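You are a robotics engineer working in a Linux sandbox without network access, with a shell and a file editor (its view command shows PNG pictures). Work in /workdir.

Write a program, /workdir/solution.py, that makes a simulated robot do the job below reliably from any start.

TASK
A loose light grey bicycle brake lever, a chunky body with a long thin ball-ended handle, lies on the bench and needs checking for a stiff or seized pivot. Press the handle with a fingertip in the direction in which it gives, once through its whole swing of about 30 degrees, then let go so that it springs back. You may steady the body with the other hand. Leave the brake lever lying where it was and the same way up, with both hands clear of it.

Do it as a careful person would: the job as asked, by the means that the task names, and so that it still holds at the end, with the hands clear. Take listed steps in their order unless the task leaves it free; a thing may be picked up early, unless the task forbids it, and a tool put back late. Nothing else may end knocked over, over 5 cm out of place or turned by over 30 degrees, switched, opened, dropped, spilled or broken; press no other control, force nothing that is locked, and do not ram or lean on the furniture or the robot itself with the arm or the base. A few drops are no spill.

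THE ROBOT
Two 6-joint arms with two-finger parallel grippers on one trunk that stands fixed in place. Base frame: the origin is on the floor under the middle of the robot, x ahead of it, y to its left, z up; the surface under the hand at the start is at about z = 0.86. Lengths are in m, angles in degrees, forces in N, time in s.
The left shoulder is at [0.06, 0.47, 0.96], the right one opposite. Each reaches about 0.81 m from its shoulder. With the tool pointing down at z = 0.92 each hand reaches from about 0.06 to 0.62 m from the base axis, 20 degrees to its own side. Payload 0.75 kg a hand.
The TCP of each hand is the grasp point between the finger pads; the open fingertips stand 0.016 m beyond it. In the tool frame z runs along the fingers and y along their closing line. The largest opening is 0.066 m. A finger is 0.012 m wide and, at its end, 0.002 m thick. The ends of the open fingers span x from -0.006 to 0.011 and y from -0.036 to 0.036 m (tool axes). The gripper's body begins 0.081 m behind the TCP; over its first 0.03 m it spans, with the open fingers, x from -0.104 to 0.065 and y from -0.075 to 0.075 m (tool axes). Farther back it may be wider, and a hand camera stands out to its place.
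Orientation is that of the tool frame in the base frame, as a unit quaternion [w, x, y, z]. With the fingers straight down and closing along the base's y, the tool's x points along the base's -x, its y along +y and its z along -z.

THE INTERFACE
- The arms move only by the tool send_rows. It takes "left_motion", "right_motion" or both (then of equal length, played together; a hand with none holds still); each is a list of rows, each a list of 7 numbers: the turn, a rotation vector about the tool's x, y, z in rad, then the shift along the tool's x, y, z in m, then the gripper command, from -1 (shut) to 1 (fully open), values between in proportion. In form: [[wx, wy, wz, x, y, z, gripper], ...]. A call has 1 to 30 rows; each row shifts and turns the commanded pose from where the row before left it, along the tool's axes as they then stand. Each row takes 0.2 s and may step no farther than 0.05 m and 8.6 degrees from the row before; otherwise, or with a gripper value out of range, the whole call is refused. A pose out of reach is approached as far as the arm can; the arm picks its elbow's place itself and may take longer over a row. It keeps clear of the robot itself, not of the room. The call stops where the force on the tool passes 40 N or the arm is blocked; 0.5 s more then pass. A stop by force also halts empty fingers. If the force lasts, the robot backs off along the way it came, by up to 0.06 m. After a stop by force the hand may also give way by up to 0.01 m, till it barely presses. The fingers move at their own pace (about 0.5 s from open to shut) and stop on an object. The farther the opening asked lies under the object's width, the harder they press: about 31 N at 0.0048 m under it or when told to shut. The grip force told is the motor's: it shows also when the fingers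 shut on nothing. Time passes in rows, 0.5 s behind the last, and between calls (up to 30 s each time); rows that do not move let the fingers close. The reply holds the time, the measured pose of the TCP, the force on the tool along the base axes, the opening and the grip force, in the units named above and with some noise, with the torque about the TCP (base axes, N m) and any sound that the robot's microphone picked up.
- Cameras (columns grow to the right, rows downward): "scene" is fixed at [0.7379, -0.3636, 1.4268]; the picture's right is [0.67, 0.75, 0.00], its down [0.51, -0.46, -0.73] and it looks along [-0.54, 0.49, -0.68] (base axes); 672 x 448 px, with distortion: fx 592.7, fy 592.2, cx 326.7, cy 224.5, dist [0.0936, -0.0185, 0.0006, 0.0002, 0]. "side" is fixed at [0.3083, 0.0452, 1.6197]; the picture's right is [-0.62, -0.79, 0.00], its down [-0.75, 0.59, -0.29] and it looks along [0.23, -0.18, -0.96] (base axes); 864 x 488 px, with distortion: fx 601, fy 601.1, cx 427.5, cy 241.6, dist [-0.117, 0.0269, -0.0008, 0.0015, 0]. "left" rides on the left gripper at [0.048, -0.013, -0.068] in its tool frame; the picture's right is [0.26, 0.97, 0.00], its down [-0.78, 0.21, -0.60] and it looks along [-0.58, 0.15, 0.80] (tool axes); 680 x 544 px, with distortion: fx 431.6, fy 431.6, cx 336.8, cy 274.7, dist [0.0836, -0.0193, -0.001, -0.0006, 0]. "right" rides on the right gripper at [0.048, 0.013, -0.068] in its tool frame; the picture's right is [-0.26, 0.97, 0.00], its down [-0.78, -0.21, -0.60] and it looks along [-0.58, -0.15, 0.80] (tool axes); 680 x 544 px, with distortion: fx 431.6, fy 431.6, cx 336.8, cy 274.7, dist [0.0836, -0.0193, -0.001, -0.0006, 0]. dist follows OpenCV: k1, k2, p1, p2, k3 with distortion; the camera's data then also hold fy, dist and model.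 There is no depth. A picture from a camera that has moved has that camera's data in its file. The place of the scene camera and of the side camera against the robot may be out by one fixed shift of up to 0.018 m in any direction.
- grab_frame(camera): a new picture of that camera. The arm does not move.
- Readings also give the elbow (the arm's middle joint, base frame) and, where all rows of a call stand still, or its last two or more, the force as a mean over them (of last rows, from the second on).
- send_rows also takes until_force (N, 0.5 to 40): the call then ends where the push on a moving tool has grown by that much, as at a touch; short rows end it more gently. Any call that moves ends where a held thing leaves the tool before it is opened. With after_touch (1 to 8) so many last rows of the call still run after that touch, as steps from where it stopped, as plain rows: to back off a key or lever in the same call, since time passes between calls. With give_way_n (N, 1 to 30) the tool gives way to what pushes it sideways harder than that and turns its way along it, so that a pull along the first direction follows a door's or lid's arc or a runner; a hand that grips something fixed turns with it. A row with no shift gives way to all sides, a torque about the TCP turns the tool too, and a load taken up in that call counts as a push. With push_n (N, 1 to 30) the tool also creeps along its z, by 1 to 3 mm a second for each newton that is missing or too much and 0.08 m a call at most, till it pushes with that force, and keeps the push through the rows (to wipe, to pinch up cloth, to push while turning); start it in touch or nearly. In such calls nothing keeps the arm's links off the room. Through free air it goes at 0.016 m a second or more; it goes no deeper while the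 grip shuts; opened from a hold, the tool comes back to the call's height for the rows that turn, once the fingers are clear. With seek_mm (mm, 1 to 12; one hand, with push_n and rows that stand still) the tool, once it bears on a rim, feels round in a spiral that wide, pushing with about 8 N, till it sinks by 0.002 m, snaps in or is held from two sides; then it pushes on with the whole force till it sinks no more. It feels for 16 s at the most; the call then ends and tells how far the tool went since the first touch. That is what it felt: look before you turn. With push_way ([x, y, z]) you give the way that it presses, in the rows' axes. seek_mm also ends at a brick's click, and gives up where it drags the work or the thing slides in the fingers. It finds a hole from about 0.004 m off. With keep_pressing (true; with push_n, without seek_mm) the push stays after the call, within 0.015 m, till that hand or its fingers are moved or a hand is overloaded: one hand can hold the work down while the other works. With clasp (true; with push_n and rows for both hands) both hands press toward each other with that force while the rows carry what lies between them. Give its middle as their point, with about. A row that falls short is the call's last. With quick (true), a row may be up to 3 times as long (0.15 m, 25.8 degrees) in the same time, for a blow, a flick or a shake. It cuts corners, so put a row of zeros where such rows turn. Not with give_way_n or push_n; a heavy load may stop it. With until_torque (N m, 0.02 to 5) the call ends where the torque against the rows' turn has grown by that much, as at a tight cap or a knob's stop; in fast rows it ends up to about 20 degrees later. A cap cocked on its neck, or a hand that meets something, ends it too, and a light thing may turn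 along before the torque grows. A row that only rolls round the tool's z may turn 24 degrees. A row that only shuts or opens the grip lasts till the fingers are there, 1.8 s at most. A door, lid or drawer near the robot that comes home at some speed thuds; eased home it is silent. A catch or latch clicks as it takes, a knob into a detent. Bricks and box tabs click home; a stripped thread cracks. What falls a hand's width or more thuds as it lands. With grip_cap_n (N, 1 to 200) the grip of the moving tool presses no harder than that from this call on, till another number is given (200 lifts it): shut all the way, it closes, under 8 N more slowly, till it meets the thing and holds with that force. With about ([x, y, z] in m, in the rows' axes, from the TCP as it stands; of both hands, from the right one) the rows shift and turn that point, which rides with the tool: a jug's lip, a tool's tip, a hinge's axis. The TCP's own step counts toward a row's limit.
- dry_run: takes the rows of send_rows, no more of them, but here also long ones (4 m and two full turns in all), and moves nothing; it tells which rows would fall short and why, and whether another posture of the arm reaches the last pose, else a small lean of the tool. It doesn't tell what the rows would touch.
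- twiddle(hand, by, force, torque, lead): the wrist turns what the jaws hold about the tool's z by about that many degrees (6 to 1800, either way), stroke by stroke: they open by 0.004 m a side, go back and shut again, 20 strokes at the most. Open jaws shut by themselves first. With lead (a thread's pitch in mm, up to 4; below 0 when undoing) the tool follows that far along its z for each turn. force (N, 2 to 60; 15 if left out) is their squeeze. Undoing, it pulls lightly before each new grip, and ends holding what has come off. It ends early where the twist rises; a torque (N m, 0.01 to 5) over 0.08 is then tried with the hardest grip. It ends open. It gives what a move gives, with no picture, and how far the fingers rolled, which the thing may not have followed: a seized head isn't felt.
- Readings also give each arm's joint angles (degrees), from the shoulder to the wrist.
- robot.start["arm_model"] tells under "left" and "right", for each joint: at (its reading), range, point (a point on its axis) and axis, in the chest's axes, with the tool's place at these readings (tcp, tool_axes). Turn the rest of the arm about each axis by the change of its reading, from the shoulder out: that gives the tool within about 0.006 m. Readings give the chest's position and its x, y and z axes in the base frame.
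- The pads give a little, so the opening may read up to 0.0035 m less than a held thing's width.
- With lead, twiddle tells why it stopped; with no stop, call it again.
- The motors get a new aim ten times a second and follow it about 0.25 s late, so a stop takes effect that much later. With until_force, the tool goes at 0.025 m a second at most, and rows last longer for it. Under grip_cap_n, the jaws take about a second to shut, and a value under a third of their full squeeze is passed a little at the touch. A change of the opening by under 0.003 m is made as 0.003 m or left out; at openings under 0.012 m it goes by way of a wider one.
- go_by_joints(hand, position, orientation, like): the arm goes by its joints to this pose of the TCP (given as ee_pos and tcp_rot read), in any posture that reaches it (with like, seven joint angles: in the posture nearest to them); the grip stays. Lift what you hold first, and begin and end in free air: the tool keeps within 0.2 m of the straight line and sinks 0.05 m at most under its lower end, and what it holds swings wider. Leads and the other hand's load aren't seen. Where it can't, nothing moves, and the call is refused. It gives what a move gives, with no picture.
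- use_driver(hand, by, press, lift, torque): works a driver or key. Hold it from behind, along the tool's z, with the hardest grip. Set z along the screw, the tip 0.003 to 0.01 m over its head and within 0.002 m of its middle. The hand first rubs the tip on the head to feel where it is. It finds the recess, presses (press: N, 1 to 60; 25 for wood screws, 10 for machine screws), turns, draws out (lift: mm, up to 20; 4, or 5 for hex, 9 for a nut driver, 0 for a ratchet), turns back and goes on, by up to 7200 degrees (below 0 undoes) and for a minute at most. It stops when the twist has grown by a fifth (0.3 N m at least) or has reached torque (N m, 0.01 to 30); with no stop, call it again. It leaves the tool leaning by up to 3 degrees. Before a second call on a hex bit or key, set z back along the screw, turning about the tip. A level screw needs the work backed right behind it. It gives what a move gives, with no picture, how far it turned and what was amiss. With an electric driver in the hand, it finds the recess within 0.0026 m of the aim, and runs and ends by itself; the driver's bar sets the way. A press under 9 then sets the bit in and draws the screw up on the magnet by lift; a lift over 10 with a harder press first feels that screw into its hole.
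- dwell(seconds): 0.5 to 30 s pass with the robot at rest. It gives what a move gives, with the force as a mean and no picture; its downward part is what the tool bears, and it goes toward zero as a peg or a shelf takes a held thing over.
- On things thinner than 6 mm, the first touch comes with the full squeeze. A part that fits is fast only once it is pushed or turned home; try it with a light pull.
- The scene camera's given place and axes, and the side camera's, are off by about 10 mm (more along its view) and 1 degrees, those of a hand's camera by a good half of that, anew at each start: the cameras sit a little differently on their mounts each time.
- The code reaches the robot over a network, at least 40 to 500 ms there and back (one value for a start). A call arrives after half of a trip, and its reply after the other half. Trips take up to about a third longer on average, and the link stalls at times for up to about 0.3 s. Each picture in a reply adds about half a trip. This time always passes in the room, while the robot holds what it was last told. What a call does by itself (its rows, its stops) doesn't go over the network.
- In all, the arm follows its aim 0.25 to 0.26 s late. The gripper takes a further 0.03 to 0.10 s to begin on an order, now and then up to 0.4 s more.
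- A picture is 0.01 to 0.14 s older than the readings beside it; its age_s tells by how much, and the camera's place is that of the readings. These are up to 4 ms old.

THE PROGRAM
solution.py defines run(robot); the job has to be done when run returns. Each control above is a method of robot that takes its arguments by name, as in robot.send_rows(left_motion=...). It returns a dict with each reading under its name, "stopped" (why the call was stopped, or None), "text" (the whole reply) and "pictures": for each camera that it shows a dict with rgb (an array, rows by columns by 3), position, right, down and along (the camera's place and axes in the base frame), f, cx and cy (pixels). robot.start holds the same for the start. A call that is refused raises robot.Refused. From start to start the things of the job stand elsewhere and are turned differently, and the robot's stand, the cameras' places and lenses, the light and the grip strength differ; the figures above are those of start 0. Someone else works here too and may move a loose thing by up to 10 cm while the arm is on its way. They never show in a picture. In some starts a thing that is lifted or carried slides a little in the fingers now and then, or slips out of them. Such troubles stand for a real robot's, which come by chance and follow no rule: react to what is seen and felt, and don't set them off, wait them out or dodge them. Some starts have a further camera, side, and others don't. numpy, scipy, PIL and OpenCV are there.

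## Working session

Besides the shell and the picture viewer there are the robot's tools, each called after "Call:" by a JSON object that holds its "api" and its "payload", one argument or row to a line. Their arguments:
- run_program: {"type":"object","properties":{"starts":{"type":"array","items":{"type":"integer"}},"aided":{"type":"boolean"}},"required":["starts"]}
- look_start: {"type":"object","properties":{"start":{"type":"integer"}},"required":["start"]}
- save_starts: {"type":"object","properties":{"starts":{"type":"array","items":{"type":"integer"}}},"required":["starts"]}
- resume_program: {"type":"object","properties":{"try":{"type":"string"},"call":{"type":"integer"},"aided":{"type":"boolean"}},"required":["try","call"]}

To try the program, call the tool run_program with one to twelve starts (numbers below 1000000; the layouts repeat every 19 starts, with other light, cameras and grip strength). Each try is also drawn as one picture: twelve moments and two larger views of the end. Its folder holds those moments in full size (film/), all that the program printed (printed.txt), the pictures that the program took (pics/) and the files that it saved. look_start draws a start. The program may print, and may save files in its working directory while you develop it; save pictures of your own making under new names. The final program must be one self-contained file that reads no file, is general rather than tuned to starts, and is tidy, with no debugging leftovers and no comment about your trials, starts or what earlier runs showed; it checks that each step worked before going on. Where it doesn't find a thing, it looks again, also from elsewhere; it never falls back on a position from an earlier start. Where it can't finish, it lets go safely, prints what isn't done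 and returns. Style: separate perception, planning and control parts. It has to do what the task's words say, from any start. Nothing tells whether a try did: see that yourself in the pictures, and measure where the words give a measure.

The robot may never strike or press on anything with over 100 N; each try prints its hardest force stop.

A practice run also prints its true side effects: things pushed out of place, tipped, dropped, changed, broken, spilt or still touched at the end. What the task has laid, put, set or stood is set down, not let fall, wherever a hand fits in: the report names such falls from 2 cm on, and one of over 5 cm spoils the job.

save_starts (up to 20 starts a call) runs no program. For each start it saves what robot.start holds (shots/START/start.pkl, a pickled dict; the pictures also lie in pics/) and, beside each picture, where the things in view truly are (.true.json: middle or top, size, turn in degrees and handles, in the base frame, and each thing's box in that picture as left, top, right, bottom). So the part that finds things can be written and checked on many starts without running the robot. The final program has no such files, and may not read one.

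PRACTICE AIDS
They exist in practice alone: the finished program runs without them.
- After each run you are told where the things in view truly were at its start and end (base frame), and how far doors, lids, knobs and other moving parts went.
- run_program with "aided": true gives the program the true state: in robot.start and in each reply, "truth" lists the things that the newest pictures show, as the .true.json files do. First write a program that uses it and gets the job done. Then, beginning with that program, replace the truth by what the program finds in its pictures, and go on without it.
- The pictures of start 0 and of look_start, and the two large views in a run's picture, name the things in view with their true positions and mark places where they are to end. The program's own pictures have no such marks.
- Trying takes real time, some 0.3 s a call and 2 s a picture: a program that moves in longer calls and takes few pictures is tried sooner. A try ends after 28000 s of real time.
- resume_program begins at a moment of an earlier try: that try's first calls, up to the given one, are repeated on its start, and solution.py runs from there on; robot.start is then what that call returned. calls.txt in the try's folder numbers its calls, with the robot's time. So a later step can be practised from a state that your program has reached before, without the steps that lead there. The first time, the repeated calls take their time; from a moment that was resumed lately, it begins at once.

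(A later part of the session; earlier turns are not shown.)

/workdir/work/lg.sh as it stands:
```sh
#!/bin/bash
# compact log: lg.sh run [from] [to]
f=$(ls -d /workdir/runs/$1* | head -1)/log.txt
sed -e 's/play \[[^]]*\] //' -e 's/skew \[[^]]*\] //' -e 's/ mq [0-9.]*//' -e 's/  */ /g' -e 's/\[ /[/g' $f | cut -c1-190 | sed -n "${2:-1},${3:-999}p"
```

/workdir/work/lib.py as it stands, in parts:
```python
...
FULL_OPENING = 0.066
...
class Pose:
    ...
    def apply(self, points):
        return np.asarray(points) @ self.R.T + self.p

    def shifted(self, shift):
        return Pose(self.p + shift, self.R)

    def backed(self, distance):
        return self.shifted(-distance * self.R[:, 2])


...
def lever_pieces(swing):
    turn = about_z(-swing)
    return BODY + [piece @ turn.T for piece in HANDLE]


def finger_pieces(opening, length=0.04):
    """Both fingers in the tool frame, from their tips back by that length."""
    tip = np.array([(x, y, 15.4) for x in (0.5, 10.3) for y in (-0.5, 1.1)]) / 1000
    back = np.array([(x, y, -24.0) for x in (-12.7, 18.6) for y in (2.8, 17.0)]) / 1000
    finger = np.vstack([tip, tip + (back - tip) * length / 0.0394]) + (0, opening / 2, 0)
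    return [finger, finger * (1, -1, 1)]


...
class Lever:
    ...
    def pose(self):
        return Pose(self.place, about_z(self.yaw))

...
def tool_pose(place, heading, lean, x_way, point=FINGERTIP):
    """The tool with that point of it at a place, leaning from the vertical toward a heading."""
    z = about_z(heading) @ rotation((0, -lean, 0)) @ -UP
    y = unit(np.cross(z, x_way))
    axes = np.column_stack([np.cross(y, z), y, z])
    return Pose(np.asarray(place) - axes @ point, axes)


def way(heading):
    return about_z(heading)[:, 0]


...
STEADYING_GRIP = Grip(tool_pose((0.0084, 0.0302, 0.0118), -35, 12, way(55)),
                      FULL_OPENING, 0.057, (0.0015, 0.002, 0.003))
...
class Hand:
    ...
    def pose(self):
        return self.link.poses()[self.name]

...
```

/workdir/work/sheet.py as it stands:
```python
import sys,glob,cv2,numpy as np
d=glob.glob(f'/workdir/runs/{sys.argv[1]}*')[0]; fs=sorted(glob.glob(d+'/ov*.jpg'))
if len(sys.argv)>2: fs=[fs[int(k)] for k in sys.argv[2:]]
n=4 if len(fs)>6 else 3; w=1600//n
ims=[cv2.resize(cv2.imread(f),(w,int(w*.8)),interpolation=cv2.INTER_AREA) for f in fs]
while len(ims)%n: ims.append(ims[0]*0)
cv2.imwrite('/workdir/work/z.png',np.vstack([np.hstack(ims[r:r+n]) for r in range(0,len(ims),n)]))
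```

```bash
cd /workdir/work; ls ../runs | tail -30; ./lg.sh 028_start1542 1 60; python3 sheet.py 028_start1542 8 9 10 11 12 13
```

```text
025_start34
025_start42
025_start43
025_start45
025_start47
025_start49
025_start50
025_start54
026_start1140
026_start1274
026_start1408
026_start1542
026_start1676
026_start1810
026_start1944
026_start2078
026_start2212
026_start2346
027_start2480
027_start2614
027_start2748
027_start2882
027_start3016
027_start3150
027_start3284
027_start3418
027_start3552
028_start1140
028_start1542
028_start2882
t5 r travel<withdraw<find<steady_body<p err [-1.7 -2.3 4.7] 1.2 wd 0.368 F [12. 7. 5.] w 66.0 
overview (array([470. , 48.7, 860. ]), np.float64(0.2)) (-0.0, [0.48, 0.05, 0.882], -90.0, 0)
t14 l travel<find<steady_body<press_hand err [-0.8 3. -0.7] 0.0 wd 0.499 F [2. -4. 7.] w 66.0 
 look0 l x4 [481.7 30.2 859.1] yaw 0.7 sw 0.0 q 0.93 0.96 n352 tip [-13. 22. 124.7] c -108.4 T (-0.0, [0.48, 0.05, 0.882], -90.0, 0)
work [-40. 0. 0.] -36.0
t18 l move<hold<bring<steady_body<press_ err [-1.5 -0.6 0.7] 0.4 wd 0.548 F [-11. 22. -3.] w 66.0 
 look1 l x1 [481.3 30.1 859.2] yaw 0.6 sw 0.0 q 0.84 0.99 n350 tip [-27.9 14.1 74.1] c -78.2 T (-0.0, [0.48, 0.05, 0.882], -90.0, 0)
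t20 l move<steer<line_up<hold<bring<stea err [-0.3 0.8 -1. ] 0.3 wd 0.538 F [3. -4. 5.] w 66.0 
 look2 l x1 [482.2 29. 859.9] yaw 0.8 sw 0.0 q 0.92 1.00 n334 tip [-27.4 15.9 32.2] c -78.0 T (-0.0, [0.48, 0.05, 0.882], -90.0, 0)
t22 l move<steer<hold<bring<steady_body< err [-0.6 -1. 1.6] 0.5 wd 0.542 F [-13. 18. 1.] w 66.0 
 look3 l x1 [482.4 28.4 860.3] yaw 0.8 sw 0.0 q 0.88 0.99 n374 tip [-12.6 16.6 11.5] c -78.4 T (-0.0, [0.48, 0.05, 0.882], -90.0, 0)
 fingers l 55.0 26.8 
 look4 l x1 [484. 27.7 861.5] yaw -1.1 sw -0.0 q 0.87 0.99 n342 tip [-13.2 15.7 10.2] c -76.6 T (-0.0, [0.482, 0.049, 0.883], -92.0, 2)
t29 l slide<bring<steady_body<press_hand err [0.6 0.3 2.4] 0.7 wd 0.466 F [11. -16. -2.] w 54.7 
 look5 l x1 [443.2 30.6 860.8] yaw -34.3 sw -0.0 q 0.76 0.79 n279 tip [-14. 14.9 9.2] c -77.1 T (-0.0, [0.452, 0.051, 0.882], -125.0, 1)
 fingers l 65.8 0.0 
t33 l back_out<back_off<hold<steady_body err [-0.6 -1.3 2.5] 0.5 wd 0.469 F [0. -0. -10.] w 65.8 
t37 l move<hold<steady_body<press_handle err [0.2 -1.6 -1.3] 0.4 wd 0.555 F [-18. 17. -5.] w 65.8 
 look6 l x1 [443.2 31.8 859.3] yaw -34.6 sw 0.0 q 0.76 0.89 n415 tip [-9.3 33.9 79.7] c -35.2 T (-0.0, [0.453, 0.051, 0.882], -125.0, 0)
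t39 l move<steer<line_up<hold<steady_bod err [-0. -1.6 2.5] 0.7 wd 0.556 F [1. -1. 6.] w 65.8 
 look7 l x1 [443.2 31.8 859.5] yaw -34.5 sw 0.0 q 0.78 0.68 n327 tip [4.8 32.1 41.5] c -34.9 T (-0.0, [0.453, 0.051, 0.882], -125.0, 0)
t40 l move<steer<line_up<hold<steady_bod err [-0.5 1.8 -6.8] 0.6 wd 0.554 F [2. -2. 6.] w 65.8 
 look8 l x1 [443.3 31.7 859.1] yaw -34.4 sw 0.0 q 0.75 0.74 n328 tip [1.9 35.1 32.7] c -35.1 T (-0.0, [0.453, 0.051, 0.882], -125.0, 0)
t41 l move<steer<line_up<hold<steady_bod err [0. 1.9 -1.8] 0.6 wd 0.556 F [6. -5. -6.] w 65.8 
 look9 l x1 [443.6 31.5 859.8] yaw -34.5 sw 0.0 q 0.77 0.64 n321 tip [2.5 35.5 38.3] c -35.1 T (-0.0, [0.453, 0.051, 0.882], -125.0, 0)
t43 l move<steer<hold<steady_body<press_ err [0.5 0.9 5.8] 0.3 wd 0.555 F [-14. 15. 5.] w 65.8 
 look10 l FAILED x1 [444. 29.5 864. ] yaw -29.5 sw 0.0 q 0.38 0.07 n159 tip [11.7 31.8 14.2] c -41.1 T (-0.0, [0.453, 0.047, 0.887], -125.0, 17)
 look11 l FAILED x9 [444. 30.8 864.3] yaw -29.8 sw 0.0 q 0.37 0.11 n160 tip [11.7 30.9 13.7] c -40.5 T (-0.0, [0.453, 0.047, 0.887], -125.0, 17)
TROUBLE the left hand's camera lost sight of the lever
t46 l back_out<back_off<find<steady_body err [3.5 -0.7 3. ] 0.7 wd 0.554 F [16. -17. -0.] w 65.8 
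t49 l travel<find<steady_body<press_hand err [-1.2 -1.9 6.3] 0.7 wd 0.499 F [12. -18. 2.] w 65.8 
 look12 l x5 [438.5 36.3 858.8] yaw -34.0 sw -0.0 q 0.95 0.94 n408 tip [6.4 -3.9 132.6] c -77.1 T (-0.0, [0.451, 0.055, 0.882], -125.0, 0)
t54 l move<hold<bring<steady_body<press_ err [2. -0.1 -5.6] 0.4 wd 0.554 F [-19. 17. -4.] w 65.8 
 look13 l x1 [440.8 36.1 859.3] yaw -34.1 sw 0.0 q 0.78 0.84 n384 tip [0.3 34.3 73.1] c -34.6 T (-0.0, [0.451, 0.055, 0.882], -125.0, 0)
t56 l move<steer<line_up<hold<bring<stea err [0.1 -1.3 -5. ] 0.2 wd 0.550 F [3. -4. 6.] w 65.8 
 look14 l x1 [441.2 35.5 859.3] yaw -34.1 sw 0.0 q 0.79 0.68 n343 tip [3.9 33.1 34. ] c -34.9 T (-0.0, [0.451, 0.055, 0.882], -125.0, 0)
t58 l move<steer<hold<bring<steady_body< err [-0.9 -2.4 1.7] 0.7 wd 0.551 F [-8. 9. 3.] w 65.8 
 look15 l x1 [439.7 37.7 859.4] yaw -34.2 sw 0.0 q 0.77 0.77 n381 tip [11.9 26.8 13.4] c -35.4 T (-0.0, [0.449, 0.057, 0.882], -124.0, 0)
t59 l move<steer<hold<bring<steady_body< err [0.7 -2.8 0.4] 0.3 wd 0.550 F [20. -20. -2.] w 65.8 
 look16 l x1 [439.5 37.7 859.4] yaw -34.2 sw 0.0 q 0.74 0.83 n373 tip [11.3 28.5 12.1] c -35.1 T (-0.0, [0.449, 0.057, 0.882], -124.0, 0)
t60 l move<steer<hold<bring<steady_body< err [0.5 0.5 0.7] 0.2 wd 0.547 F [20. -21. -0.] w 65.8 
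 look17 l x1 [439.2 37.6 859.3] yaw -34.3 sw 0.0 q 0.71 0.74 n351 tip [8.7 31.3 12.7] c -34.9 T (-0.0, [0.449, 0.057, 0.882], -124.0, 0)
 fingers l 56.2 16.6 
 fingers l 56.4 9.0 
 look18 l x1 [442.4 38.1 860.8] yaw -29.6 sw 0.0 q 0.62 0.86 n296 tip [9. 28.8 12.5] c -38.7 T (-0.0, [0.45, 0.058, 0.883], -119.0, 2)
t65 l slide<bring<steady_body<press_hand err [1.8 1.9 2.5] 0.7 wd 0.554 F [-16. 18. 1.] w 55.7 
 look19 l x1 [443.3 31.9 861.1] yaw -34.5 sw 0.0 q 0.66 0.77 n300 tip [9.6 28.5 12. ] c -39.4 T (-0.0, [0.453, 0.051, 0.884], -125.0, 3)
t70 r travel<set_fingertip<press_handle err [0.1 -1.1 -1.6] 0.2 wd 0.554 F [-23. -14. -5.] w 46.1 
 look20 r x9 [448.4 35.1 855.7] yaw -38.7 sw 0.0 q 0.00 0.90 n194 tip [105.5 -75.1 99.5] c 53.6 T (-0.0, [0.453, 0.051, 0.884], -125.0, 3)
t72 r move<steer<line_up<set_fingertip<p err [-0.5 1.2 -4.3] 0.4 wd 0.541 F [-1. -2. 3.] w 46.1 
 look21 r x1 [451.1 33.5 858.7] yaw -38.6 sw 0.0 q 0.00 0.83 n230 tip [100.3 -64.6 48.5] c 49.2 T (-0.0, [0.453, 0.05, 0.884], -125.0, 3)
t74 r move<steer<set_fingertip<press_han err [0. 0.8 1.8] 0.3 wd 0.546 F [-19. -14. 0.] w 46.1 
 look22 r x1 [450.5 33.9 858.9] yaw -38.5 sw 0.0 q 0.00 0.83 n294 tip [93.5 -54.1 33.2] c 49.6 T (-0.0, [0.453, 0.05, 0.884], -125.0, 3)
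 look23 l x1 [443.6 30.6 861.4] yaw -34.3 sw 2.7 q 0.66 0.93 n316 tip [9.8 28.3 11.8] c -39.7 T (-0.0, [0.453, 0.05, 0.884], -125.0, 3)
t77 r advance<press<press_handle err [5.5 -2. 1. ] 0.7 wd 0.496 F [22. 11. -3.] w 46.6 oF [-12. 12. 1.] [-0.3, -0.35, -0.43] 0.0566 
 look24 r x1 [447.1 30.2 859.1] yaw -45.7 sw 0.0 q 0.00 0.88 n281 tip [89.1 -62.7 33.3] c 48.7 T (1.6, [0.449, 0.047, 0.883], -130.0, 2)
 look25 l x1 [438.2 28.7 860.9] yaw -39.2 sw 4.7 q 0.72 0.88 n344 tip [9.3 27.4 11.4] c -36.9 T (1.5, [0.449, 0.047, 0.883], -130.0, 2)
 by 16.2 gap 2.4 swing 4.7 slip -2.2 spot [3.9 10.9 -4.6] strain [0. 0. -0. -0. 0. 0.]
t80 r advance<press<press_handle err [2.5 -3.1 2.3] 0.9 wd 0.467 F [21. 10. -3.] w 46.8 oF [-12. 10. 3.] [-0.31, -0.35, -0.6] 0.0574 
 look26 r x1 [444.3 28. 860.3] yaw -53.8 sw 0.0 q 0.00 0.92 n264 tip [90. -65.9 33.4] c 51.9 T (7.1, [0.446, 0.045, 0.883], -132.0, 2)
```

View /workdir/work/z.png

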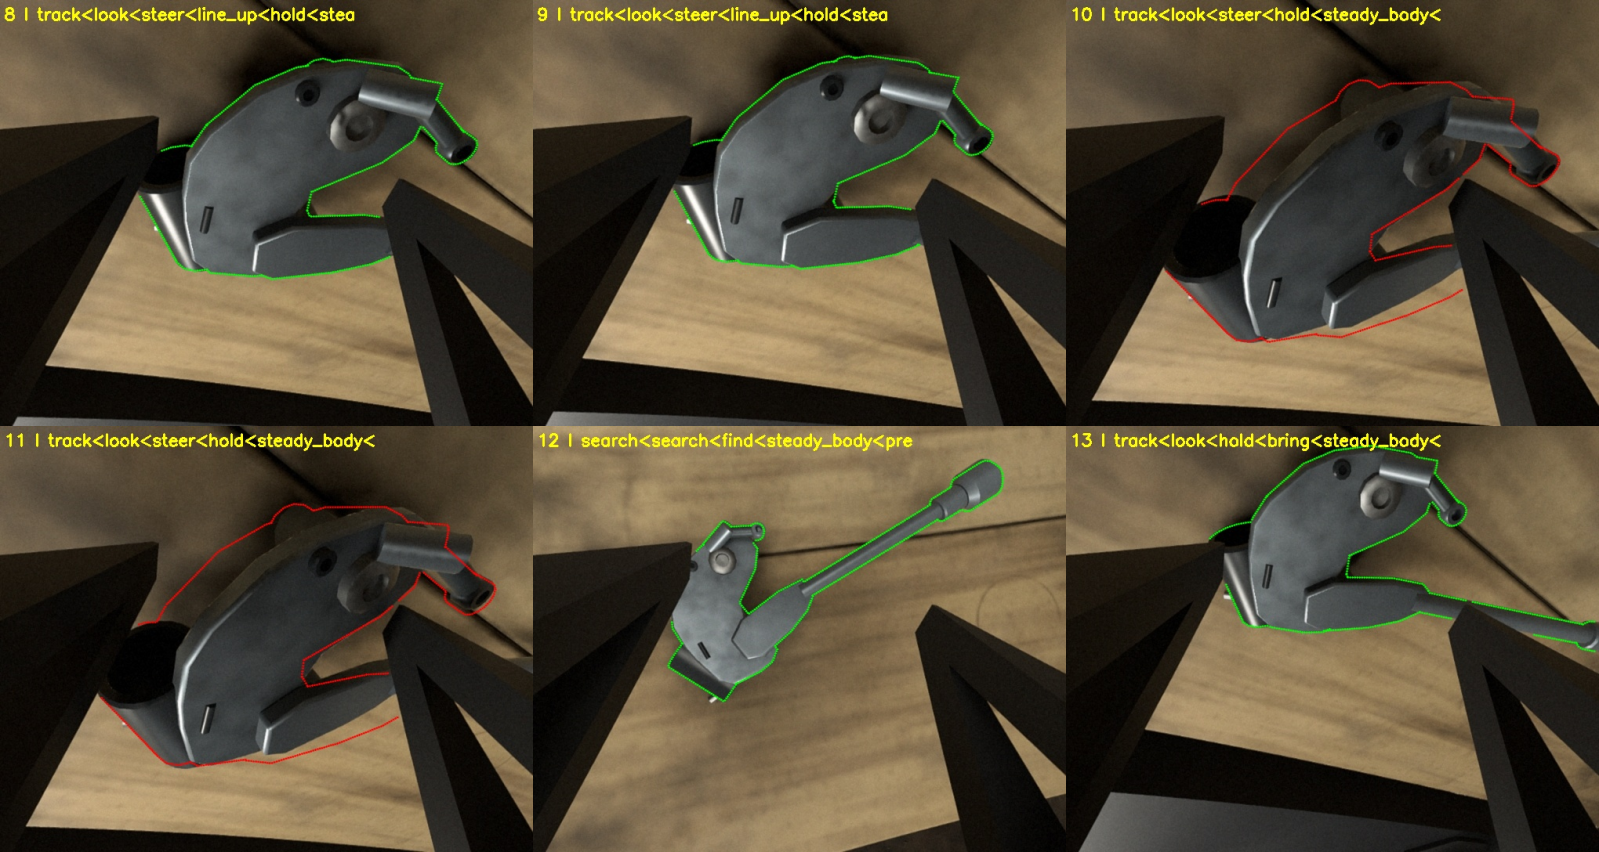

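```bash
cd /workdir/work; cat dbg.py; cat p1_perc.py
```

```text
# ---------------- debug ----------------
import pickle as _pk, sys as _sys
np.set_printoptions(precision=1, suppress=True, linewidth=220)
_LOG=[]; _N=[0]; _TR=[None]; _OUT=[]
def _p(*a):
    _OUT.append(' '.join(str(x) for x in a)); open('log.txt','w').write('\n'.join(_OUT)+'\n')
def _tr(r):
    T={t['name']:t for t in r.get('truth',[])}
    if not T: return ''
    return (T.get('brake lever arm',{}).get('now'),*[T.get('brake lever',{}).get(k) for k in('centre','yaw','tilt')])
_STD=('time_s','left_','right_','chest','stops so far')
def _extra(r): return [l for l in r['text'].split('\n') if l and not l.startswith(_STD) and 'joints allow' not in l and not l.startswith('truth')]
def _who(k=2):
    f=_sys._getframe(k); n=[]
    while f and f.f_code.co_name!='attempt': n.append(f.f_code.co_name); f=f.f_back
    return '<'.join(x for x in n if not x.startswith('_') and x!='retry')[:34]
_follow=Hand.follow
def _f(s,path,strain=NO_STRAIN,learn=False):
    q0=s.angles; ok=_follow(s,path,strain,learn); r=s.link.reply; G=path[-1]
    o='left' if s.name=='right' else 'right'
    _LOG.append(dict(n=s.name,q0=q0,q=s.angles,play=s.play(),strain=s.strain,J=s.arm.forward(s.angles)[1],F=r[s.name+'_wrist_force'],M=r[s.name+'_moment'],ok=ok,who=_who(),wd=s.arm.stretch(s.pose))); _pk.dump(_LOG,open('log.pkl','wb'))
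    _p(f"t{r['time_s']:.0f} {s.name[0]} {_who()} err {(s.pose.p-G.p)*1e3} {np.linalg.norm(rotation_vector(s.pose.R@G.R.T)):.1f} play {s.play()} wd {s.arm.stretch(s.pose):.3f} F {np.round(r[s.name+'_wrist_force'])} w {s.opening*1e3:.1f}",(f"oF {np.round(r[o+'_wrist_force'])} {r[o+'_moment']} {r[o+'_width']}" if 'advance' in _who() else ''),r['stopped'] or '',_extra(r) or '')
    return ok
Hand.follow=_f
_sf=Hand.set_fingers
def _g(s,opening,rows=5):
    _sf(s,opening,rows); r=s.link.reply
    if rows>1: _p(f"   fingers {s.name[0]} {s.opening*1e3:.1f} {r[s.name+'_finger_force']}",r['stopped'] or '',_extra(r) or '')
Hand.set_fingers=_g
def _pic(s,camera):
    r=s.robot.grab_frame(camera=camera); _TR[0]=_tr(r); return r['pictures'][camera]
Link.picture=_pic
_vo=Eye.view_of
def _v(s,picture,opening):
    v,c=_vo(s,picture,opening); s._last=(picture,v,c); return v,c
Eye.view_of=_v
_acc=Eye.accept
def _a(s,sightings):
    ok=_acc(s,sightings); picture,v,(tool,mount)=s._last
    g=best_of(sightings,s.parts,0.45) or max(sightings,key=lambda x:x.score,default=None)
    name='l' if len(s.parts)==2 else 'r'
    im=np.ascontiguousarray(picture['rgb'][...,::-1])
    if g:
        cam=Pose(tool.p,rotation(g.skew)@tool.R)
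        _p(f"     look{_N[0]} {name} {'' if ok else 'FAILED'} x{len(sightings)} {g.lever.place*1e3} yaw {g.lever.yaw:.1f} sw {g.lever.swing:.1f} skew {g.skew[:2]} q {g.fit.share(BODY_PIECES):.2f} {g.fit.share(HANDLE_PIECES):.2f} n{g.fit.matched.sum():.0f} mq {s.mount_quality:.2f} tip {(g.lever.pose.inverse()@cam).apply(FINGERTIP)*1e3} c {bearing((g.lever.pose.inverse()@cam).R[:,1]):.1f} T {_TR[0]}")
        for p in Outline(v,[((cam@mount).inverse()@g.lever.pose).apply(q) for q in lever_pieces(g.lever.swing)]).pixels: cv2.circle(im,tuple(int(a) for a in np.round(p*16)),12,(0,255,0) if ok else (0,0,255),-1,16,4)
    cv2.putText(im,f'{_N[0]} {name} {_who()}',(5,25),0,.7,(0,255,255),2); cv2.imwrite(f'ov{_N[0]:02d}.jpg',im); _N[0]+=1
    return ok
Eye.accept=_a
_ov=Job.overview
def _o(s):
    l=_ov(s); _p('overview',l and (l.place*1e3,round(l.yaw,1)),_TR[0]); return l
Job.overview=_o
_cw=choose_work_place
def choose_work_place(a,b,lever,x):
    w=_cw(a,b,lever,x); _p('work',(w.place-lever.place)*1e3,w.yaw-lever.yaw); return w
_ti=Trouble.__init__
def _t(s,*a): _p('TROUBLE',*a); print('trouble:',*a); _ti(s,*a)
Trouble.__init__=_t
_adv=Stroke.advance
def _w(s,angle):
    ok=_adv(s,angle); _p(f'        by {angle:.1f} gap {s.gap:.1f} swing {s.swing:.1f} slip {s.slip:.1f} spot {(s.right.on_lever.inverse().apply(PRESS_SPOT))*1e3} strain {s.right.strain}'); return ok
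Stroke.advance=_w
# ----------------------------------------------------------------------------
# Perception
# ----------------------------------------------------------------------------

class View:
    """One picture with its lens, its stated pose and the maps that edges are sought in."""

    def __init__(self, picture):
        self.pose = framed(picture["position"], [picture["right"], picture["down"], picture["along"]])
        self.focal = np.array([picture["f"], picture.get("fy", picture["f"])])
        self.centre = np.array([picture["cx"], picture["cy"]])
        self.distortion = np.array(picture.get("dist", np.zeros(5)), float)
        self.colour = cv2.GaussianBlur(np.asarray(picture["rgb"], np.float32), (0, 0), 0.8)
        self.size = np.array(self.colour.shape[1::-1])
        # Wood is much warmer in colour than grey metal, in light as in shadow.
        self.warmth = np.log((self.colour[..., 0] + 4) / (self.colour[..., 2] + 4))
        self.hidden = np.zeros(self.warmth.shape, np.uint8)

    def project(self, points):
        """Pixels of points that are given in the camera's frame."""
        xy = points[..., :2] / np.maximum(points[..., 2:], 0.005)
        x, y = xy[..., 0], xy[..., 1]
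        r2 = np.minimum(x * x + y * y, 1.6)
        k1, k2, p1, p2, k3 = self.distortion
        gain = 1 + r2 * (k1 + r2 * (k2 + r2 * k3))
        bent = np.stack([x * gain + 2 * p1 * x * y + p2 * (r2 + 2 * x * x),
                         y * gain + p1 * (r2 + 2 * y * y) + 2 * p2 * x * y], -1)
        return np.clip(bent * self.focal + self.centre, -8000, 8000)

    def mask(self, pieces):
        mask = np.zeros(self.warmth.shape, np.uint8)
        for piece in pieces:
            fill_hull(mask, self.project(piece))
        return mask

    def hide(self, pieces):
        """Leave out what these pieces, given in the camera's frame, cover."""
        self.hidden |= cv2.dilate(self.mask(pieces), np.ones((9, 9), np.uint8))

    def lookup(self, image, pixels):
        column, row = np.clip(np.round(pixels).astype(int), 0, self.size - 1).T
        return image[row, column]


def fill_hull(image, pixels):
    hull = cv2.convexHull(pixels.astype(np.float32))[:, 0]
    cv2.fillConvexPoly(image, np.round(hull * 16).astype(np.int32), 1, cv2.LINE_8, 4)


def sample(image, pixels):
    pixels = pixels.astype(np.float32)
    return cv2.remap(image, pixels[..., 0], pixels[..., 1], cv2.INTER_LINEAR, borderMode=cv2.BORDER_REPLICATE)


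class Outline:
    """Points on the visible silhouette of convex pieces that are given in a camera's frame."""

    def __init__(self, view, pieces, spacing=3.0):
        corners = np.vstack(pieces)
        pixels = view.project(corners)
        rows, offset = [], 0
        for index, piece in enumerate(pieces):
            own = pixels[offset:offset + len(piece)].astype(np.float32)
            hull = cv2.convexHull(own, returnPoints=False).ravel() + offset
            offset += len(piece)
            sides = pixels[np.roll(hull, -1)] - pixels[hull]
            lengths = np.linalg.norm(sides, axis=1) + 1e-9
            ends = np.cumsum(lengths)
            along = np.arange(0, ends[-1], spacing)
            k = np.searchsorted(ends, along)
            rows.append(np.column_stack([hull[k], np.roll(hull, -1)[k], 1 - (ends[k] - along) / lengths[k],
                                         sides[k, 1] / lengths[k], -sides[k, 0] / lengths[k],
                                         np.full(len(k), index)]))
        self.rows = np.vstack(rows)
        at, covered = view.project(self.points(corners)), view.mask(pieces)
        keep = (at > 5).all(1) & (at < view.size - 5).all(1) & (view.lookup(view.hidden, at) == 0)
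        for distance in (2, 4):
            keep &= view.lookup(covered, at + distance * self.normals) == 0
        self.rows, self.pixels = self.rows[keep], at[keep]

    @property
    def normals(self):
        return self.rows[:, 3:5]

    @property
    def piece(self):
        return self.rows[:, 5].astype(int)

    def points(self, corners):
        share = self.rows[:, 2:3]
        return corners[self.rows[:, 0].astype(int)] * (1 - share) + corners[self.rows[:, 1].astype(int)] * share


def find_edges(view, outline, reach, cue, least_step):
    """Along each normal, the offset of the edge at which the cue rises outward, and whether there is one."""
    offsets = np.arange(-reach - 4, reach + 4.1, 0.5)
    pixels = outline.pixels[:, None] + offsets[None, :, None] * outline.normals[:, None]
    sums = np.cumsum(sample(cue, pixels), axis=1)
    colour = sample(view.colour, pixels)
    k = np.arange(8, len(offsets) - 8)
    step = ((sums[:, k + 7] - sums[:, k + 1]) - (sums[:, k - 2] - sums[:, k - 8])) / 6
    sharpness = np.linalg.norm(colour[:, k + 1] - colour[:, k - 1], axis=2)
    nearness = np.exp(-0.5 * (offsets[k] / reach) ** 2)
    best = (np.clip(step, 0, 2 * least_step) ** 2 * np.sqrt(sharpness) * nearness).argmax(1)
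    return offsets[k][best], step[np.arange(len(best)), best] > least_step


@dataclass
class Fit:
    values: np.ndarray
    shown: np.ndarray
    matched: np.ndarray

    def share(self, pieces=slice(None)):
        """How much of the outline of these pieces lies on edges in the picture."""
        return self.matched[pieces].sum() / max(self.shown[pieces].sum(), 1)


def fit_outline(view, pieces_at, guess, spread, reaches, cue, least_step, start=None):
    """Move a model till its silhouette lies on the picture's edges.

    pieces_at(values) gives the model in the camera's frame; guess and spread are the
    values' prior, and reaches the search ranges in pixels, one for each round.
    """
    guess, spread = np.array(guess, float), np.array(spread, float)
    values = guess.copy() if start is None else np.array(start, float)
    count = len(pieces_at(values))
    fit = Fit(values, np.zeros(count), np.zeros(count))
    for reach in reaches:
        outline = Outline(view, pieces_at(values))
        if len(outline.rows) < 10:
            break
        offset, found = find_edges(view, outline, reach, cue, least_step)

        def along_normals(trial):
            return (view.project(outline.points(np.vstack(pieces_at(trial)))) * outline.normals).sum(1)

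        here = along_normals(values)
        slopes = np.column_stack([(along_normals(values + 0.001 * nudge) - here) / 0.001
                                  for nudge in np.diag(spread)])
        scale, change = max(1.0, reach / 3), np.zeros(len(values))
        for _ in range(4):
            weights = found / (1 + ((offset - slopes @ change) / scale) ** 2) / (2 * scale) ** 2
            normal = slopes.T @ (slopes * weights[:, None]) + np.eye(len(values))
            change = np.linalg.solve(normal, slopes.T @ (weights * offset) + (guess - values) / spread)
        values = values + change * spread
        close = found & (np.abs(offset - slopes @ change) < 1.6)
        fit = Fit(values, np.bincount(outline.piece, minlength=count), np.bincount(outline.piece, close, count))
    return fit


def calibrate_mount(view, stated, opening):
    """The hand camera's true pose in the tool frame, from the fingers in its picture, and how well they fit."""
    fingers = finger_pieces(opening, 0.09)

    def mount_at(values):
        return Pose(stated.p + values[:3], rotation(values[3:]) @ stated.R)

    def pieces_at(values):
        return [mount_at(values).inverse().apply(finger) for finger in fingers]

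    brightness = np.log(view.colour[..., 0] + 12)
    view.hidden[int(0.8 * view.size[1]):] = 1
    fits = [fit_outline(view, pieces_at, np.zeros(6), [0.005] * 3 + [0.5] * 3,
                        (45, 35, 25, 15, 8, 5, 3, 3), brightness, 0.25, start=[x, 0, z, 0, 0, 0])
            for x, z in ((0, 0), (0.007, 0.007), (-0.007, -0.007), (0.007, -0.007), (-0.007, 0.007))]
    view.hidden[:] = 0
    best = max(fits, key=Fit.share)
    return mount_at(best.values), min(best.share(0), best.share(1))


BODY_PIECES, HANDLE_PIECES = slice(0, len(BODY)), slice(len(BODY), None)


@dataclass
class Sighting:
    """The lever as one picture shows it, with the tilt that corrects the camera's stated axes."""
    lever: Lever
    skew: np.ndarray
    fit: Fit

    @property
    def score(self):
        return 2 * self.fit.matched.sum() - self.fit.shown.sum()

    def shows(self, parts, share):
        """Whether those of these parts that are in view lie on edges in the picture."""
        parts = [part for part in parts if self.fit.shown[part].sum() > 30]
        return (sum(self.fit.matched[part].sum() for part in parts) > 50
                and all(self.fit.share(part) > share for part in parts))


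@dataclass(frozen=True)
class Doubt:
    """How far each part of a guess may be off."""
    place: float
    height: float
    yaw: float
    skew: float
    swing: float = 0.01


FROM_AFAR = Doubt(place=0.02, height=0.008, yaw=8, skew=0.7)
FIRST_LOOK = Doubt(place=0.02, height=0.012, yaw=6, skew=4)
AT_REST = Doubt(place=0.006, height=0.006, yaw=2.5, skew=1.5)
ON_THE_MOVE = Doubt(place=0.008, height=0.006, yaw=4, skew=1.5)
UNDER_LOAD = Doubt(place=0.004, height=0.004, yaw=3, skew=1.5, swing=6)


def fit_lever(view, lever, doubt, reaches, carrier=None, skew=np.zeros(3), shift=np.zeros(3)):
    """Refine a guess of the lever in one view, beginning at that shift from it.

    carrier is (pose, mount): the camera sits at mount on that pose, whose axes are off by skew.
    """
    pose, mount = carrier or (view.pose, Pose(np.zeros(3), np.eye(3)))

    def pieces_at(values):
        camera = Pose(pose.p, rotation([*values[5:], 0]) @ pose.R) @ mount
        placed = camera.inverse() @ Pose(values[:3], about_z(values[3]))
        return [placed.apply(piece) for piece in lever_pieces(values[4])]

    rest = [lever.yaw, lever.swing, *skew[:2]]
    spread = [doubt.place, doubt.place, doubt.height, doubt.yaw, doubt.swing, doubt.skew, doubt.skew]
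    fit = fit_outline(view, pieces_at, [*lever.place, *rest], spread, reaches, view.warmth, 0.12,
                      start=[*(lever.place + shift), *rest])
    return Sighting(Lever(fit.values[:3], *fit.values[3:5]), np.append(fit.values[5:], 0), fit)


def best_of(sightings, parts, share):
    return max((s for s in sightings if s.shows(parts, share)), key=lambda s: s.score, default=None)


def search_lever(view, camera, middle, extent, count=4):
    """Rough places of the resting lever round a point: grey in its shape, with wood all round."""
    cell, level, half = 0.002, BENCH_Z + 0.03, 100
    steps = np.arange(-extent - 0.15, extent + 0.15, cell)
    x, y = np.meshgrid(middle[0] + steps, middle[1] + steps)
    inside_camera = camera.inverse().apply(np.stack([x, y, np.full_like(x, level)], -1))
    pixels = view.project(inside_camera)
    seen = (pixels > 0).all(-1) & (pixels < view.size - 1).all(-1) & (inside_camera[..., 2] > 0.03)
    seen &= sample(view.hidden, pixels) == 0
    if seen.sum() < 500:
        return []
    warmth, light = sample(view.warmth, pixels), sample(view.colour, pixels).mean(-1)
    wood = seen & (light > np.median(light[seen])) & (warmth > np.percentile(warmth[seen], 40))
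    wood_warmth = np.median(warmth[wood if wood.any() else seen])
    grey = np.clip((wood_warmth - warmth - 0.15) / 0.25, 0, 1)
    grey = np.where(seen, grey - 0.5, 0).astype(np.float32)

    def footprint(pieces, pose):
        stencil = np.zeros((2 * half + 1, 2 * half + 1), np.uint8)
        for piece in pieces:
            rays = pose.apply(piece) - camera.p
            on_level = camera.p + rays * ((level - camera.p[2]) / np.minimum(rays[:, 2:], -0.01))
            fill_hull(stencil, np.clip((on_level[:, :2] - pose.p[:2]) / cell + half, -500, 500))
        return stencil

    best, best_yaw = np.full(grey.shape, -9.0), np.zeros(grey.shape)
    for yaw in range(-180, 180, 5):
        pose = Pose(np.array([*middle[:2], BENCH_Z]), about_z(yaw))
        body, rod = footprint(BODY + HANDLE[:1], pose), footprint(HANDLE[1:], pose)
        margin = 1 - cv2.dilate(body | rod, np.ones((3, 3), np.uint8))
        scores = []
        for part in (body, rod):
            around = cv2.dilate(part, np.ones((11, 11), np.uint8)) & margin
            kernel = part / max(part.sum(), 1) - around / max(around.sum(), 1)
            scores.append(cv2.filter2D(grey, -1, kernel.astype(np.float32), borderType=cv2.BORDER_CONSTANT))
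        score = scores[0] + scores[1] + np.minimum(*scores)
        best_yaw[score > best] = yaw
        best = np.maximum(best, score)
    best[np.maximum(abs(x - middle[0]), abs(y - middle[1])) > extent] = -9
    found = []
    for _ in range(count):
        peak = np.unravel_index(best.argmax(), best.shape)
        found.append(Lever(np.array([x[peak], y[peak], BENCH_Z]), best_yaw[peak]))
        best[np.hypot(x - x[peak], y - y[peak]) < 0.025] = -9
    return found


def locate_lever(picture, middle, extent):
    """The resting lever in a fixed camera's picture, or None."""
    view = View(picture)
    best = best_of([fit_lever(view, rough, FROM_AFAR, (10, 8, 6, 4, 3, 3))
                    for rough in search_lever(view, view.pose, middle, extent)],
                   (BODY_PIECES, HANDLE_PIECES), 0.45)
    return best and replace(best.lever, place=np.append(best.lever.place[:2], BENCH_Z))


class Eye:
    """A hand's camera, and where it has seen the lever in terms of that hand's own readings."""
    REACHES = (30, 22, 16, 12, 8, 6, 4, 3, 3)

    def __init__(self, picture, tool, opening, parts):
        view = View(picture)
        self.stated = self.mount = tool.inverse() @ view.pose
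        self.mount_quality = 0.5
        self.calibrate(view, opening)
        self.parts = parts
        self.lever, self.skew = None, np.zeros(3)

    def calibrate(self, view, opening):
        """Find out how the camera sits, unless an earlier picture has shown that well."""
        if self.mount_quality < 0.85:
            mount, quality = calibrate_mount(view, self.stated, opening)
            if quality > self.mount_quality:
                self.mount, self.mount_quality = mount, quality

    def view_of(self, picture, opening):
        view = View(picture)
        self.calibrate(view, opening)
        view.hide([self.mount.inverse().apply(finger) for finger in finger_pieces(opening, 0.08)])
        return view, (view.pose @ self.stated.inverse(), self.mount)

    def accept(self, sightings):
        best = best_of(sightings, self.parts, 0.45)
        if best:
            self.lever, self.skew = best.lever, best.skew
        return best is not None

    def search(self, picture, opening, spot):
        """Seek the lever anywhere round a spot; tells whether it is there."""
        view, carrier = self.view_of(picture, opening)
        guesses = search_lever(view, carrier[0] @ self.mount, spot, 0.15) + [self.lever]
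        return self.accept([fit_lever(view, guess, FIRST_LOOK, self.REACHES, carrier)
                            for guess in guesses if guess])

    def track(self, picture, opening, guess, doubt):
        """Seek the lever close to a guess; tells whether it is there."""
        view, carrier = self.view_of(picture, opening)

        def fits(steps):
            return [fit_lever(view, guess, doubt, self.REACHES, carrier, self.skew,
                              doubt.place * np.array([x, y, 0])) for x in steps for y in steps]

        return (doubt is not FIRST_LOOK and self.accept(fits([0]))) or self.accept(fits([-0.8, 0, 0.8]))

    def levelled(self, tool):
        return Pose(tool.p, rotation(self.skew) @ tool.R)

    def on_lever(self, tool):
        """A pose that the hand reads, in the lever's frame."""
        return self.lever.pose.inverse() @ self.levelled(tool)

    def reading_for(self, pose, lever=None):
        """What the hand will read at a pose that is given in the lever's frame."""
        tool = (lever or self.lever).pose @ pose
        return Pose(tool.p, rotation(-self.skew) @ tool.R)
```

```bash
cd /workdir/work; cat clr.py; cat tplan.py | head -40; cat tmc.py | head -40; cat hs.py
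```

```text
from lib import *
from scipy.spatial import cKDTree
def axes(heading,lean,closing):
    z=about_z(heading)@rotation([0,-lean,0])@-UP; y=about_z(closing)[:,0]; y=unit(y-UP*(y@z)/z[2]); return np.column_stack([np.cross(y,z),y,z])
def box(a,b):
    return np.stack(np.meshgrid(*[np.linspace(l,h,max(2,int((h-l)/6)+1)) for l,h in zip(a,b)]),-1).reshape(-1,3)/1e3
parts={'slider':box((-30,-75,-115),(30,75,-70)),'cam':box((30,-25,-85),(62,25,-55)),'brk':box((-104,-25,-135),(-30,25,-81)),'wrist':box((-35,-35,-240),(35,35,-115)),'fing':box((-13,-45,-70),(19,45,-20))}
def tip_pose(tip,R): return Pose(np.array(tip)-R@FINGERTIP,R)
L=tip_pose(about_z(13)@[-.0118,.0196,.010],axes(13,30,-77))
for s in (80,94):
  for hd in (56,66,76,86):
    for lean in (25,32):
      out=[]
      for rot in (30,38):
        R=axes(hd,lean,56); c=(ROD_START+s*ROD_WAY)/1e3
        P=Pose(np.zeros(3),about_z(-rot))@Pose(c-R@[.0054,.0145,-.0016],R)
        best=min((cKDTree(L.apply(a)).query(P.apply(b))[0].min(),ka,kb) for ka,a in parts.items() for kb,b in parts.items())
        out.append(f'{best[0]*1e3:.0f} {best[1]}-{best[2]}')
      print(s,hd,lean,out,'overhang %.0f'%np.degrees(np.arcsin(R[2,1])))
import time
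from lib import *
from vg import LA as L,RA as R
np.set_printoptions(precision=0,suppress=True,linewidth=200)
def chain(a,b):
    o=[]
    for _ in range(4):
        g,st=choose_slide(L,a,b); o.append(((*GRIPS,SLANTING_GRIP).index(g),round(st.yaw),int(1e3*max(L.stretch(x.pose@g.pose) for x in(a,st))))); a=st
        if st.is_near(b,.001,.1): break
    return o
for c in [(.48,0),(.38,.05),(.48,.05),(.38,0),(.53,.15),(.38,.1),(.53,.1),(.43,.05),(.48,.15),(.53,0),(.53,-.05),(.53,-.1),(.53,.25),(.45,-.07),(.6,.1),(.3,.1)]:
  for yaw in (-4,4):
    lv=Lever(np.array([c[0]+.004,c[1]-.021,.86]),yaw); t=time.time()
    try:
        w=choose_work_place(L,R,lv,lv)
        print(c,yaw,(w.place-lv.place)[:2]*1e3,w.yaw,chain(lv,w),chain(w,lv),'%.1fs'%(time.time()-t))
    except Trouble as e: print(c,yaw,e)
import sys,collections
from lib import *
from vg import LA as L,RA as R
from multiprocessing import Pool
np.set_printoptions(precision=0,suppress=True,linewidth=200)
LAY=[(.48,0)]*2+[(.38,.05)]+[(.48,.05)]*6+[(.38,0)]+[(.53,.15)]*2+[(.38,.1)]+[(.53,.1)]*2+[(.43,.05)]*2+[(.48,.15),(.53,0)]
def chain(a,b,rng):
    o=[]
    for _ in range(5):
        g,st=choose_slide(L,a,b); o.append(((*GRIPS,SLANTING_GRIP).index(g),int(1e3*max(L.stretch(x.pose@g.pose) for x in(a,st)))))
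        if st.is_near(b,.001,.1): return o
        a=Lever(st.place+rng.normal(size=3)*[.003,.003,0],st.yaw+rng.normal()*2)
    raise Trouble('loop')
def one(k):
    rng=np.random.default_rng(k); c=LAY[k%19]
    p0=np.array([c[0]+.004,c[1]-.021,.858])+rng.normal(size=3)*[.006,.006,.003]
    a=rng.uniform(0,360); p=p0+way(a)*D*rng.uniform(.4,1)
    lv=Lever(p,rng.normal()*3)
    try:
        w=choose_work_place(L,R,lv,Lever(p0+rng.normal(size=3)*.012,0))
        c1=chain(lv,w,rng)
        w2=Lever(w.place+rng.normal(size=3)*[.006,.006,0],w.yaw+rng.normal()*4)
        c2=chain(w2,lv,rng)
        return c,c1,c2,None,(p-p0),(w.place-p)
    except Trouble as e: return c,None,None,str(e),(p-p0),None
D=float(sys.argv[1])
res=Pool(4).map(one,range(int(sys.argv[2])))
by=collections.defaultdict(list)
for r in res: by[r[0]].append(r)
for c,rs in by.items():
    ok=[r for r in rs if not r[3]]
    print(c,len(ok),'/',len(rs),'x',int(1e3*min(r[5][0]+r[4][0] for r in ok)),'max st',max(s for r in ok for g,s in r[1]+r[2]),'>570:',sum(max(s for g,s in r[1]+r[2])>570 for r in ok),collections.Counter((''.join(str(g) for g,s in r[1]),''.join(str(g) for g,s in r[2])) for r in ok).most_common(6))
    f=[r for r in rs if r[3]]
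    if f: print('    ',collections.Counter(r[3][:20] for r in f),[r[4][:2]*1e3 for r in f][:8])
import sys,glob,re
sq=lambda s:re.sub(r'\s+',' ',s).replace('[ ','[').replace(' ]',']')
g=lambda p,s:(re.search(p,s) or [0,''])[1]
for a in sys.argv[1:]:
  for d in sorted(glob.glob(f'/workdir/runs/{a}*')):
    L=open(d+'/log.txt').read().split('\n')
    k=next((i for i,x in enumerate(L) if 'advance' in x),None)
    if k is None: print(d,'no stroke'); continue
    f=[i for i in range(k) if 'fingers l' in L[i]]
    close=f[-2]
    lk=lambda i,s:next(L[j] for j in range(i,len(L) if s>0 else -1,s) if re.search(r'look\d+ l  ',L[j]))
    t=lambda x:sq(g(r'tip (\[.*?\])',x))+' c'+g(r' c ([-\d.]+)',x)+' t'+g(r'(\d+)\)$',x)
    by=[i for i,x in enumerate(L) if x.strip().startswith('by ') and float(x.split()[1])>0]
    w=max(float(g(r'\] (0\.0\d*)',x) or 0) for x in L if 'advance' in x)
    print(d.split('/')[-1],'pre',t(lk(close,-1)),'| shut',*L[close].split()[2:4],t(lk(close,1)),'| go',g(r'(\d+)\)$',lk(k,-1)),'| end',t(lk(by[-1],-1)),'slip',g(r'slip ([-\d.]+)',L[by[-1]]),'w %.1f'%(w*1e3),'n',len(by))
```

```bash
cd /workdir/work; cat > win.py <<'E'
from lib import *
from scipy.spatial import ConvexHull
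np.set_printoptions(precision=1,suppress=True,linewidth=200)
names=['plate','wing','tube','wpost','ppost','eye1','eye2','eye3','root','rod','r2','ball']
EQ=[np.unique(np.round(ConvexHull(p).equations,6),axis=0) for p in lever_pieces(0)]
def fpts(op):
    out=[]
    for f in finger_pieces(op,0.04):
        a,b=f[:4],f[4:]
        P=[]
        for t in np.linspace(0,1,21):
            q=a+(b-a)*t
            for i,j in((0,1),(1,3),(3,2),(2,0)):
                for s in np.linspace(0,1,8,endpoint=False): P.append(q[i]+(q[j]-q[i])*s)
        out.append(np.array(P))
    return out
FP=fpts(FULL_OPENING)
def clear(pose,backs=np.arange(0,0.0281,0.002)):
    res=[]
    for f in FP:
        P=np.vstack([pose.backed(b).apply(f) for b in backs])
        d=[(P@e[:,:3].T+e[:,3]).max(1).min() for e in EQ]
        res.append((min(d)*1e3,names[int(np.argmin(d))]))
    return res
def window(pose):
    xs=np.arange(-6,6.1,1); ys=np.arange(-6,6.1,1)
    M=np.array([[min(c[0] for c in clear(pose.shifted(pose.R@np.array([x,y,0])/1e3))) for y in ys] for x in xs])
    return M
if __name__=='__main__':
    print(STEADYING_GRIP.pose.R)
    print(clear(STEADYING_GRIP.pose)); print(window(STEADYING_GRIP.pose))
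    from scipy.optimize import minimize
    for h in (-35,-40,-45,-50,-55,-60):
      for lean in (12,6):
        mk=lambda v:tool_pose((v[0]/1e3,v[1]/1e3,0.0118),h,lean,way(h+90))
        best=max(((min(c[0] for c in clear(mk((x,y)))),x,y) for x in range(4,24,2) for y in range(24,42,2)))
        r=minimize(lambda v:-min(c[0] for c in clear(mk(v))),best[1:],method='Nelder-Mead',options=dict(xatol=.1,fatol=.02))
        print(h,lean,r.x,clear(mk(r.x)))
E
time python3 win.py
```

```text
[[ 0.6  0.8  0.2]
 [ 0.8 -0.6 -0.1]
 [ 0.   0.2 -1. ]]
[(np.float64(2.8324892604722094), 'wing'), (np.float64(3.1858467848662197), 'plate')]
[[-1.2 -1.2 -1.2 -1.2 -1.2 -1.2 -1.  -1.1 -1.3 -1.7 -2.2 -2.3 -2.7]
 [-0.3 -0.2 -0.2 -0.2 -0.2 -0.2 -0.2 -0.3 -0.8 -0.9 -1.3 -1.7 -1.8]
 [ 0.3  0.3  0.3  0.4  0.6  0.8  0.8  0.6  0.1 -0.3 -0.4 -0.9 -1.8]
 [ 0.3  0.8  1.1  1.1  1.1  1.1  1.2  1.1  0.7  0.6 -0.3 -0.9 -1.8]
 [-0.3  0.5  1.   1.6  2.1  2.1  2.2  2.   1.6  0.7 -0.3 -0.9 -1.8]
 [-0.9 -0.1  0.7  1.2  1.8  2.6  3.   2.2  1.6  0.7 -0.3 -0.8 -1.8]
 [-1.4 -0.7  0.1  0.9  1.5  2.   2.8  2.2  1.6  0.7 -0.3 -0.8 -1.7]
 [-1.6 -1.2 -0.5  0.3  1.1  1.7  2.1  2.1  1.8  0.8 -0.1 -0.8 -1.5]
 [-2.2 -1.4 -0.9 -0.3  0.5  1.3  1.5  1.5  1.5  1.1  0.2 -0.7 -1.3]
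 [-2.4 -2.  -1.2 -0.7 -0.1  0.5  0.5  0.5  0.5  0.5  0.4 -0.5 -1. ]
 [-2.5 -2.6 -1.8 -1.  -0.5 -0.3 -0.4 -0.3 -0.2 -0.2 -0.1 -0.3 -0.9]
 [-2.7 -2.7 -2.4 -1.6 -1.1 -1.1 -1.1 -1.1 -1.1 -1.1 -0.9 -0.5 -0.8]
 [-2.8 -2.8 -2.8 -2.2 -2.1 -2.1 -2.1 -2.1 -2.1 -2.1 -1.9 -1.2 -0.7]]
-35 12 [ 8.2 29.9] [(np.float64(3.0759859633042437), 'wing'), (np.float64(3.1566084921904327), 'plate')]
-35 6 [ 7.5 30.5] [(np.float64(2.544521241872086), 'eye3'), (np.float64(2.5629123117794603), 'plate')]
-40 12 [ 9.8 32.2] [(np.float64(3.320696252023376), 'root'), (np.float64(4.45845498819112), 'wing')]
-40 6 [10.4 32. ] [(np.float64(2.4462592845005475), 'root'), (np.float64(3.0457534672613598), 'plate')]
-45 12 [12.  33.7] [(np.float64(3.1328526257166645), 'eye3'), (np.float64(4.975349734146331), 'wing')]
-45 6 [2.0e+42 9.8e+41] [(np.float64(1.7705292530910505e+42), 'tube'), (np.float64(1.7705292530910505e+42), 'tube')]
-50 12 [23.5 34. ] [(np.float64(4.217318689714191), 'eye3'), (np.float64(4.212895474458432), 'wing')]
-50 6 [23.3 36. ] [(np.float64(5.005924086451879), 'eye3'), (np.float64(5.009748357693806), 'wing')]
-55 12 [26.4 34.5] [(np.float64(5.602978279110332), 'eye3'), (np.float64(5.595321016852887), 'wing')]
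-55 6 [1.4e+44 2.1e+43] [(np.float64(1.0015744456935847e+44), 'eye1'), (np.float64(1.0015744456935847e+44), 'eye1')]
-60 12 [25.6 37.1] [(np.float64(4.681456775564124), 'root'), (np.float64(9.159976509245881), 'wing')]
-60 6 [1.3e+43 3.9e+42] [(np.float64(1.0408595855611376e+43), 'rod'), (np.float64(1.0408595855611376e+43), 'rod')]
real	1m7.963s
user	2m5.886s
sys	0m8.422s
```

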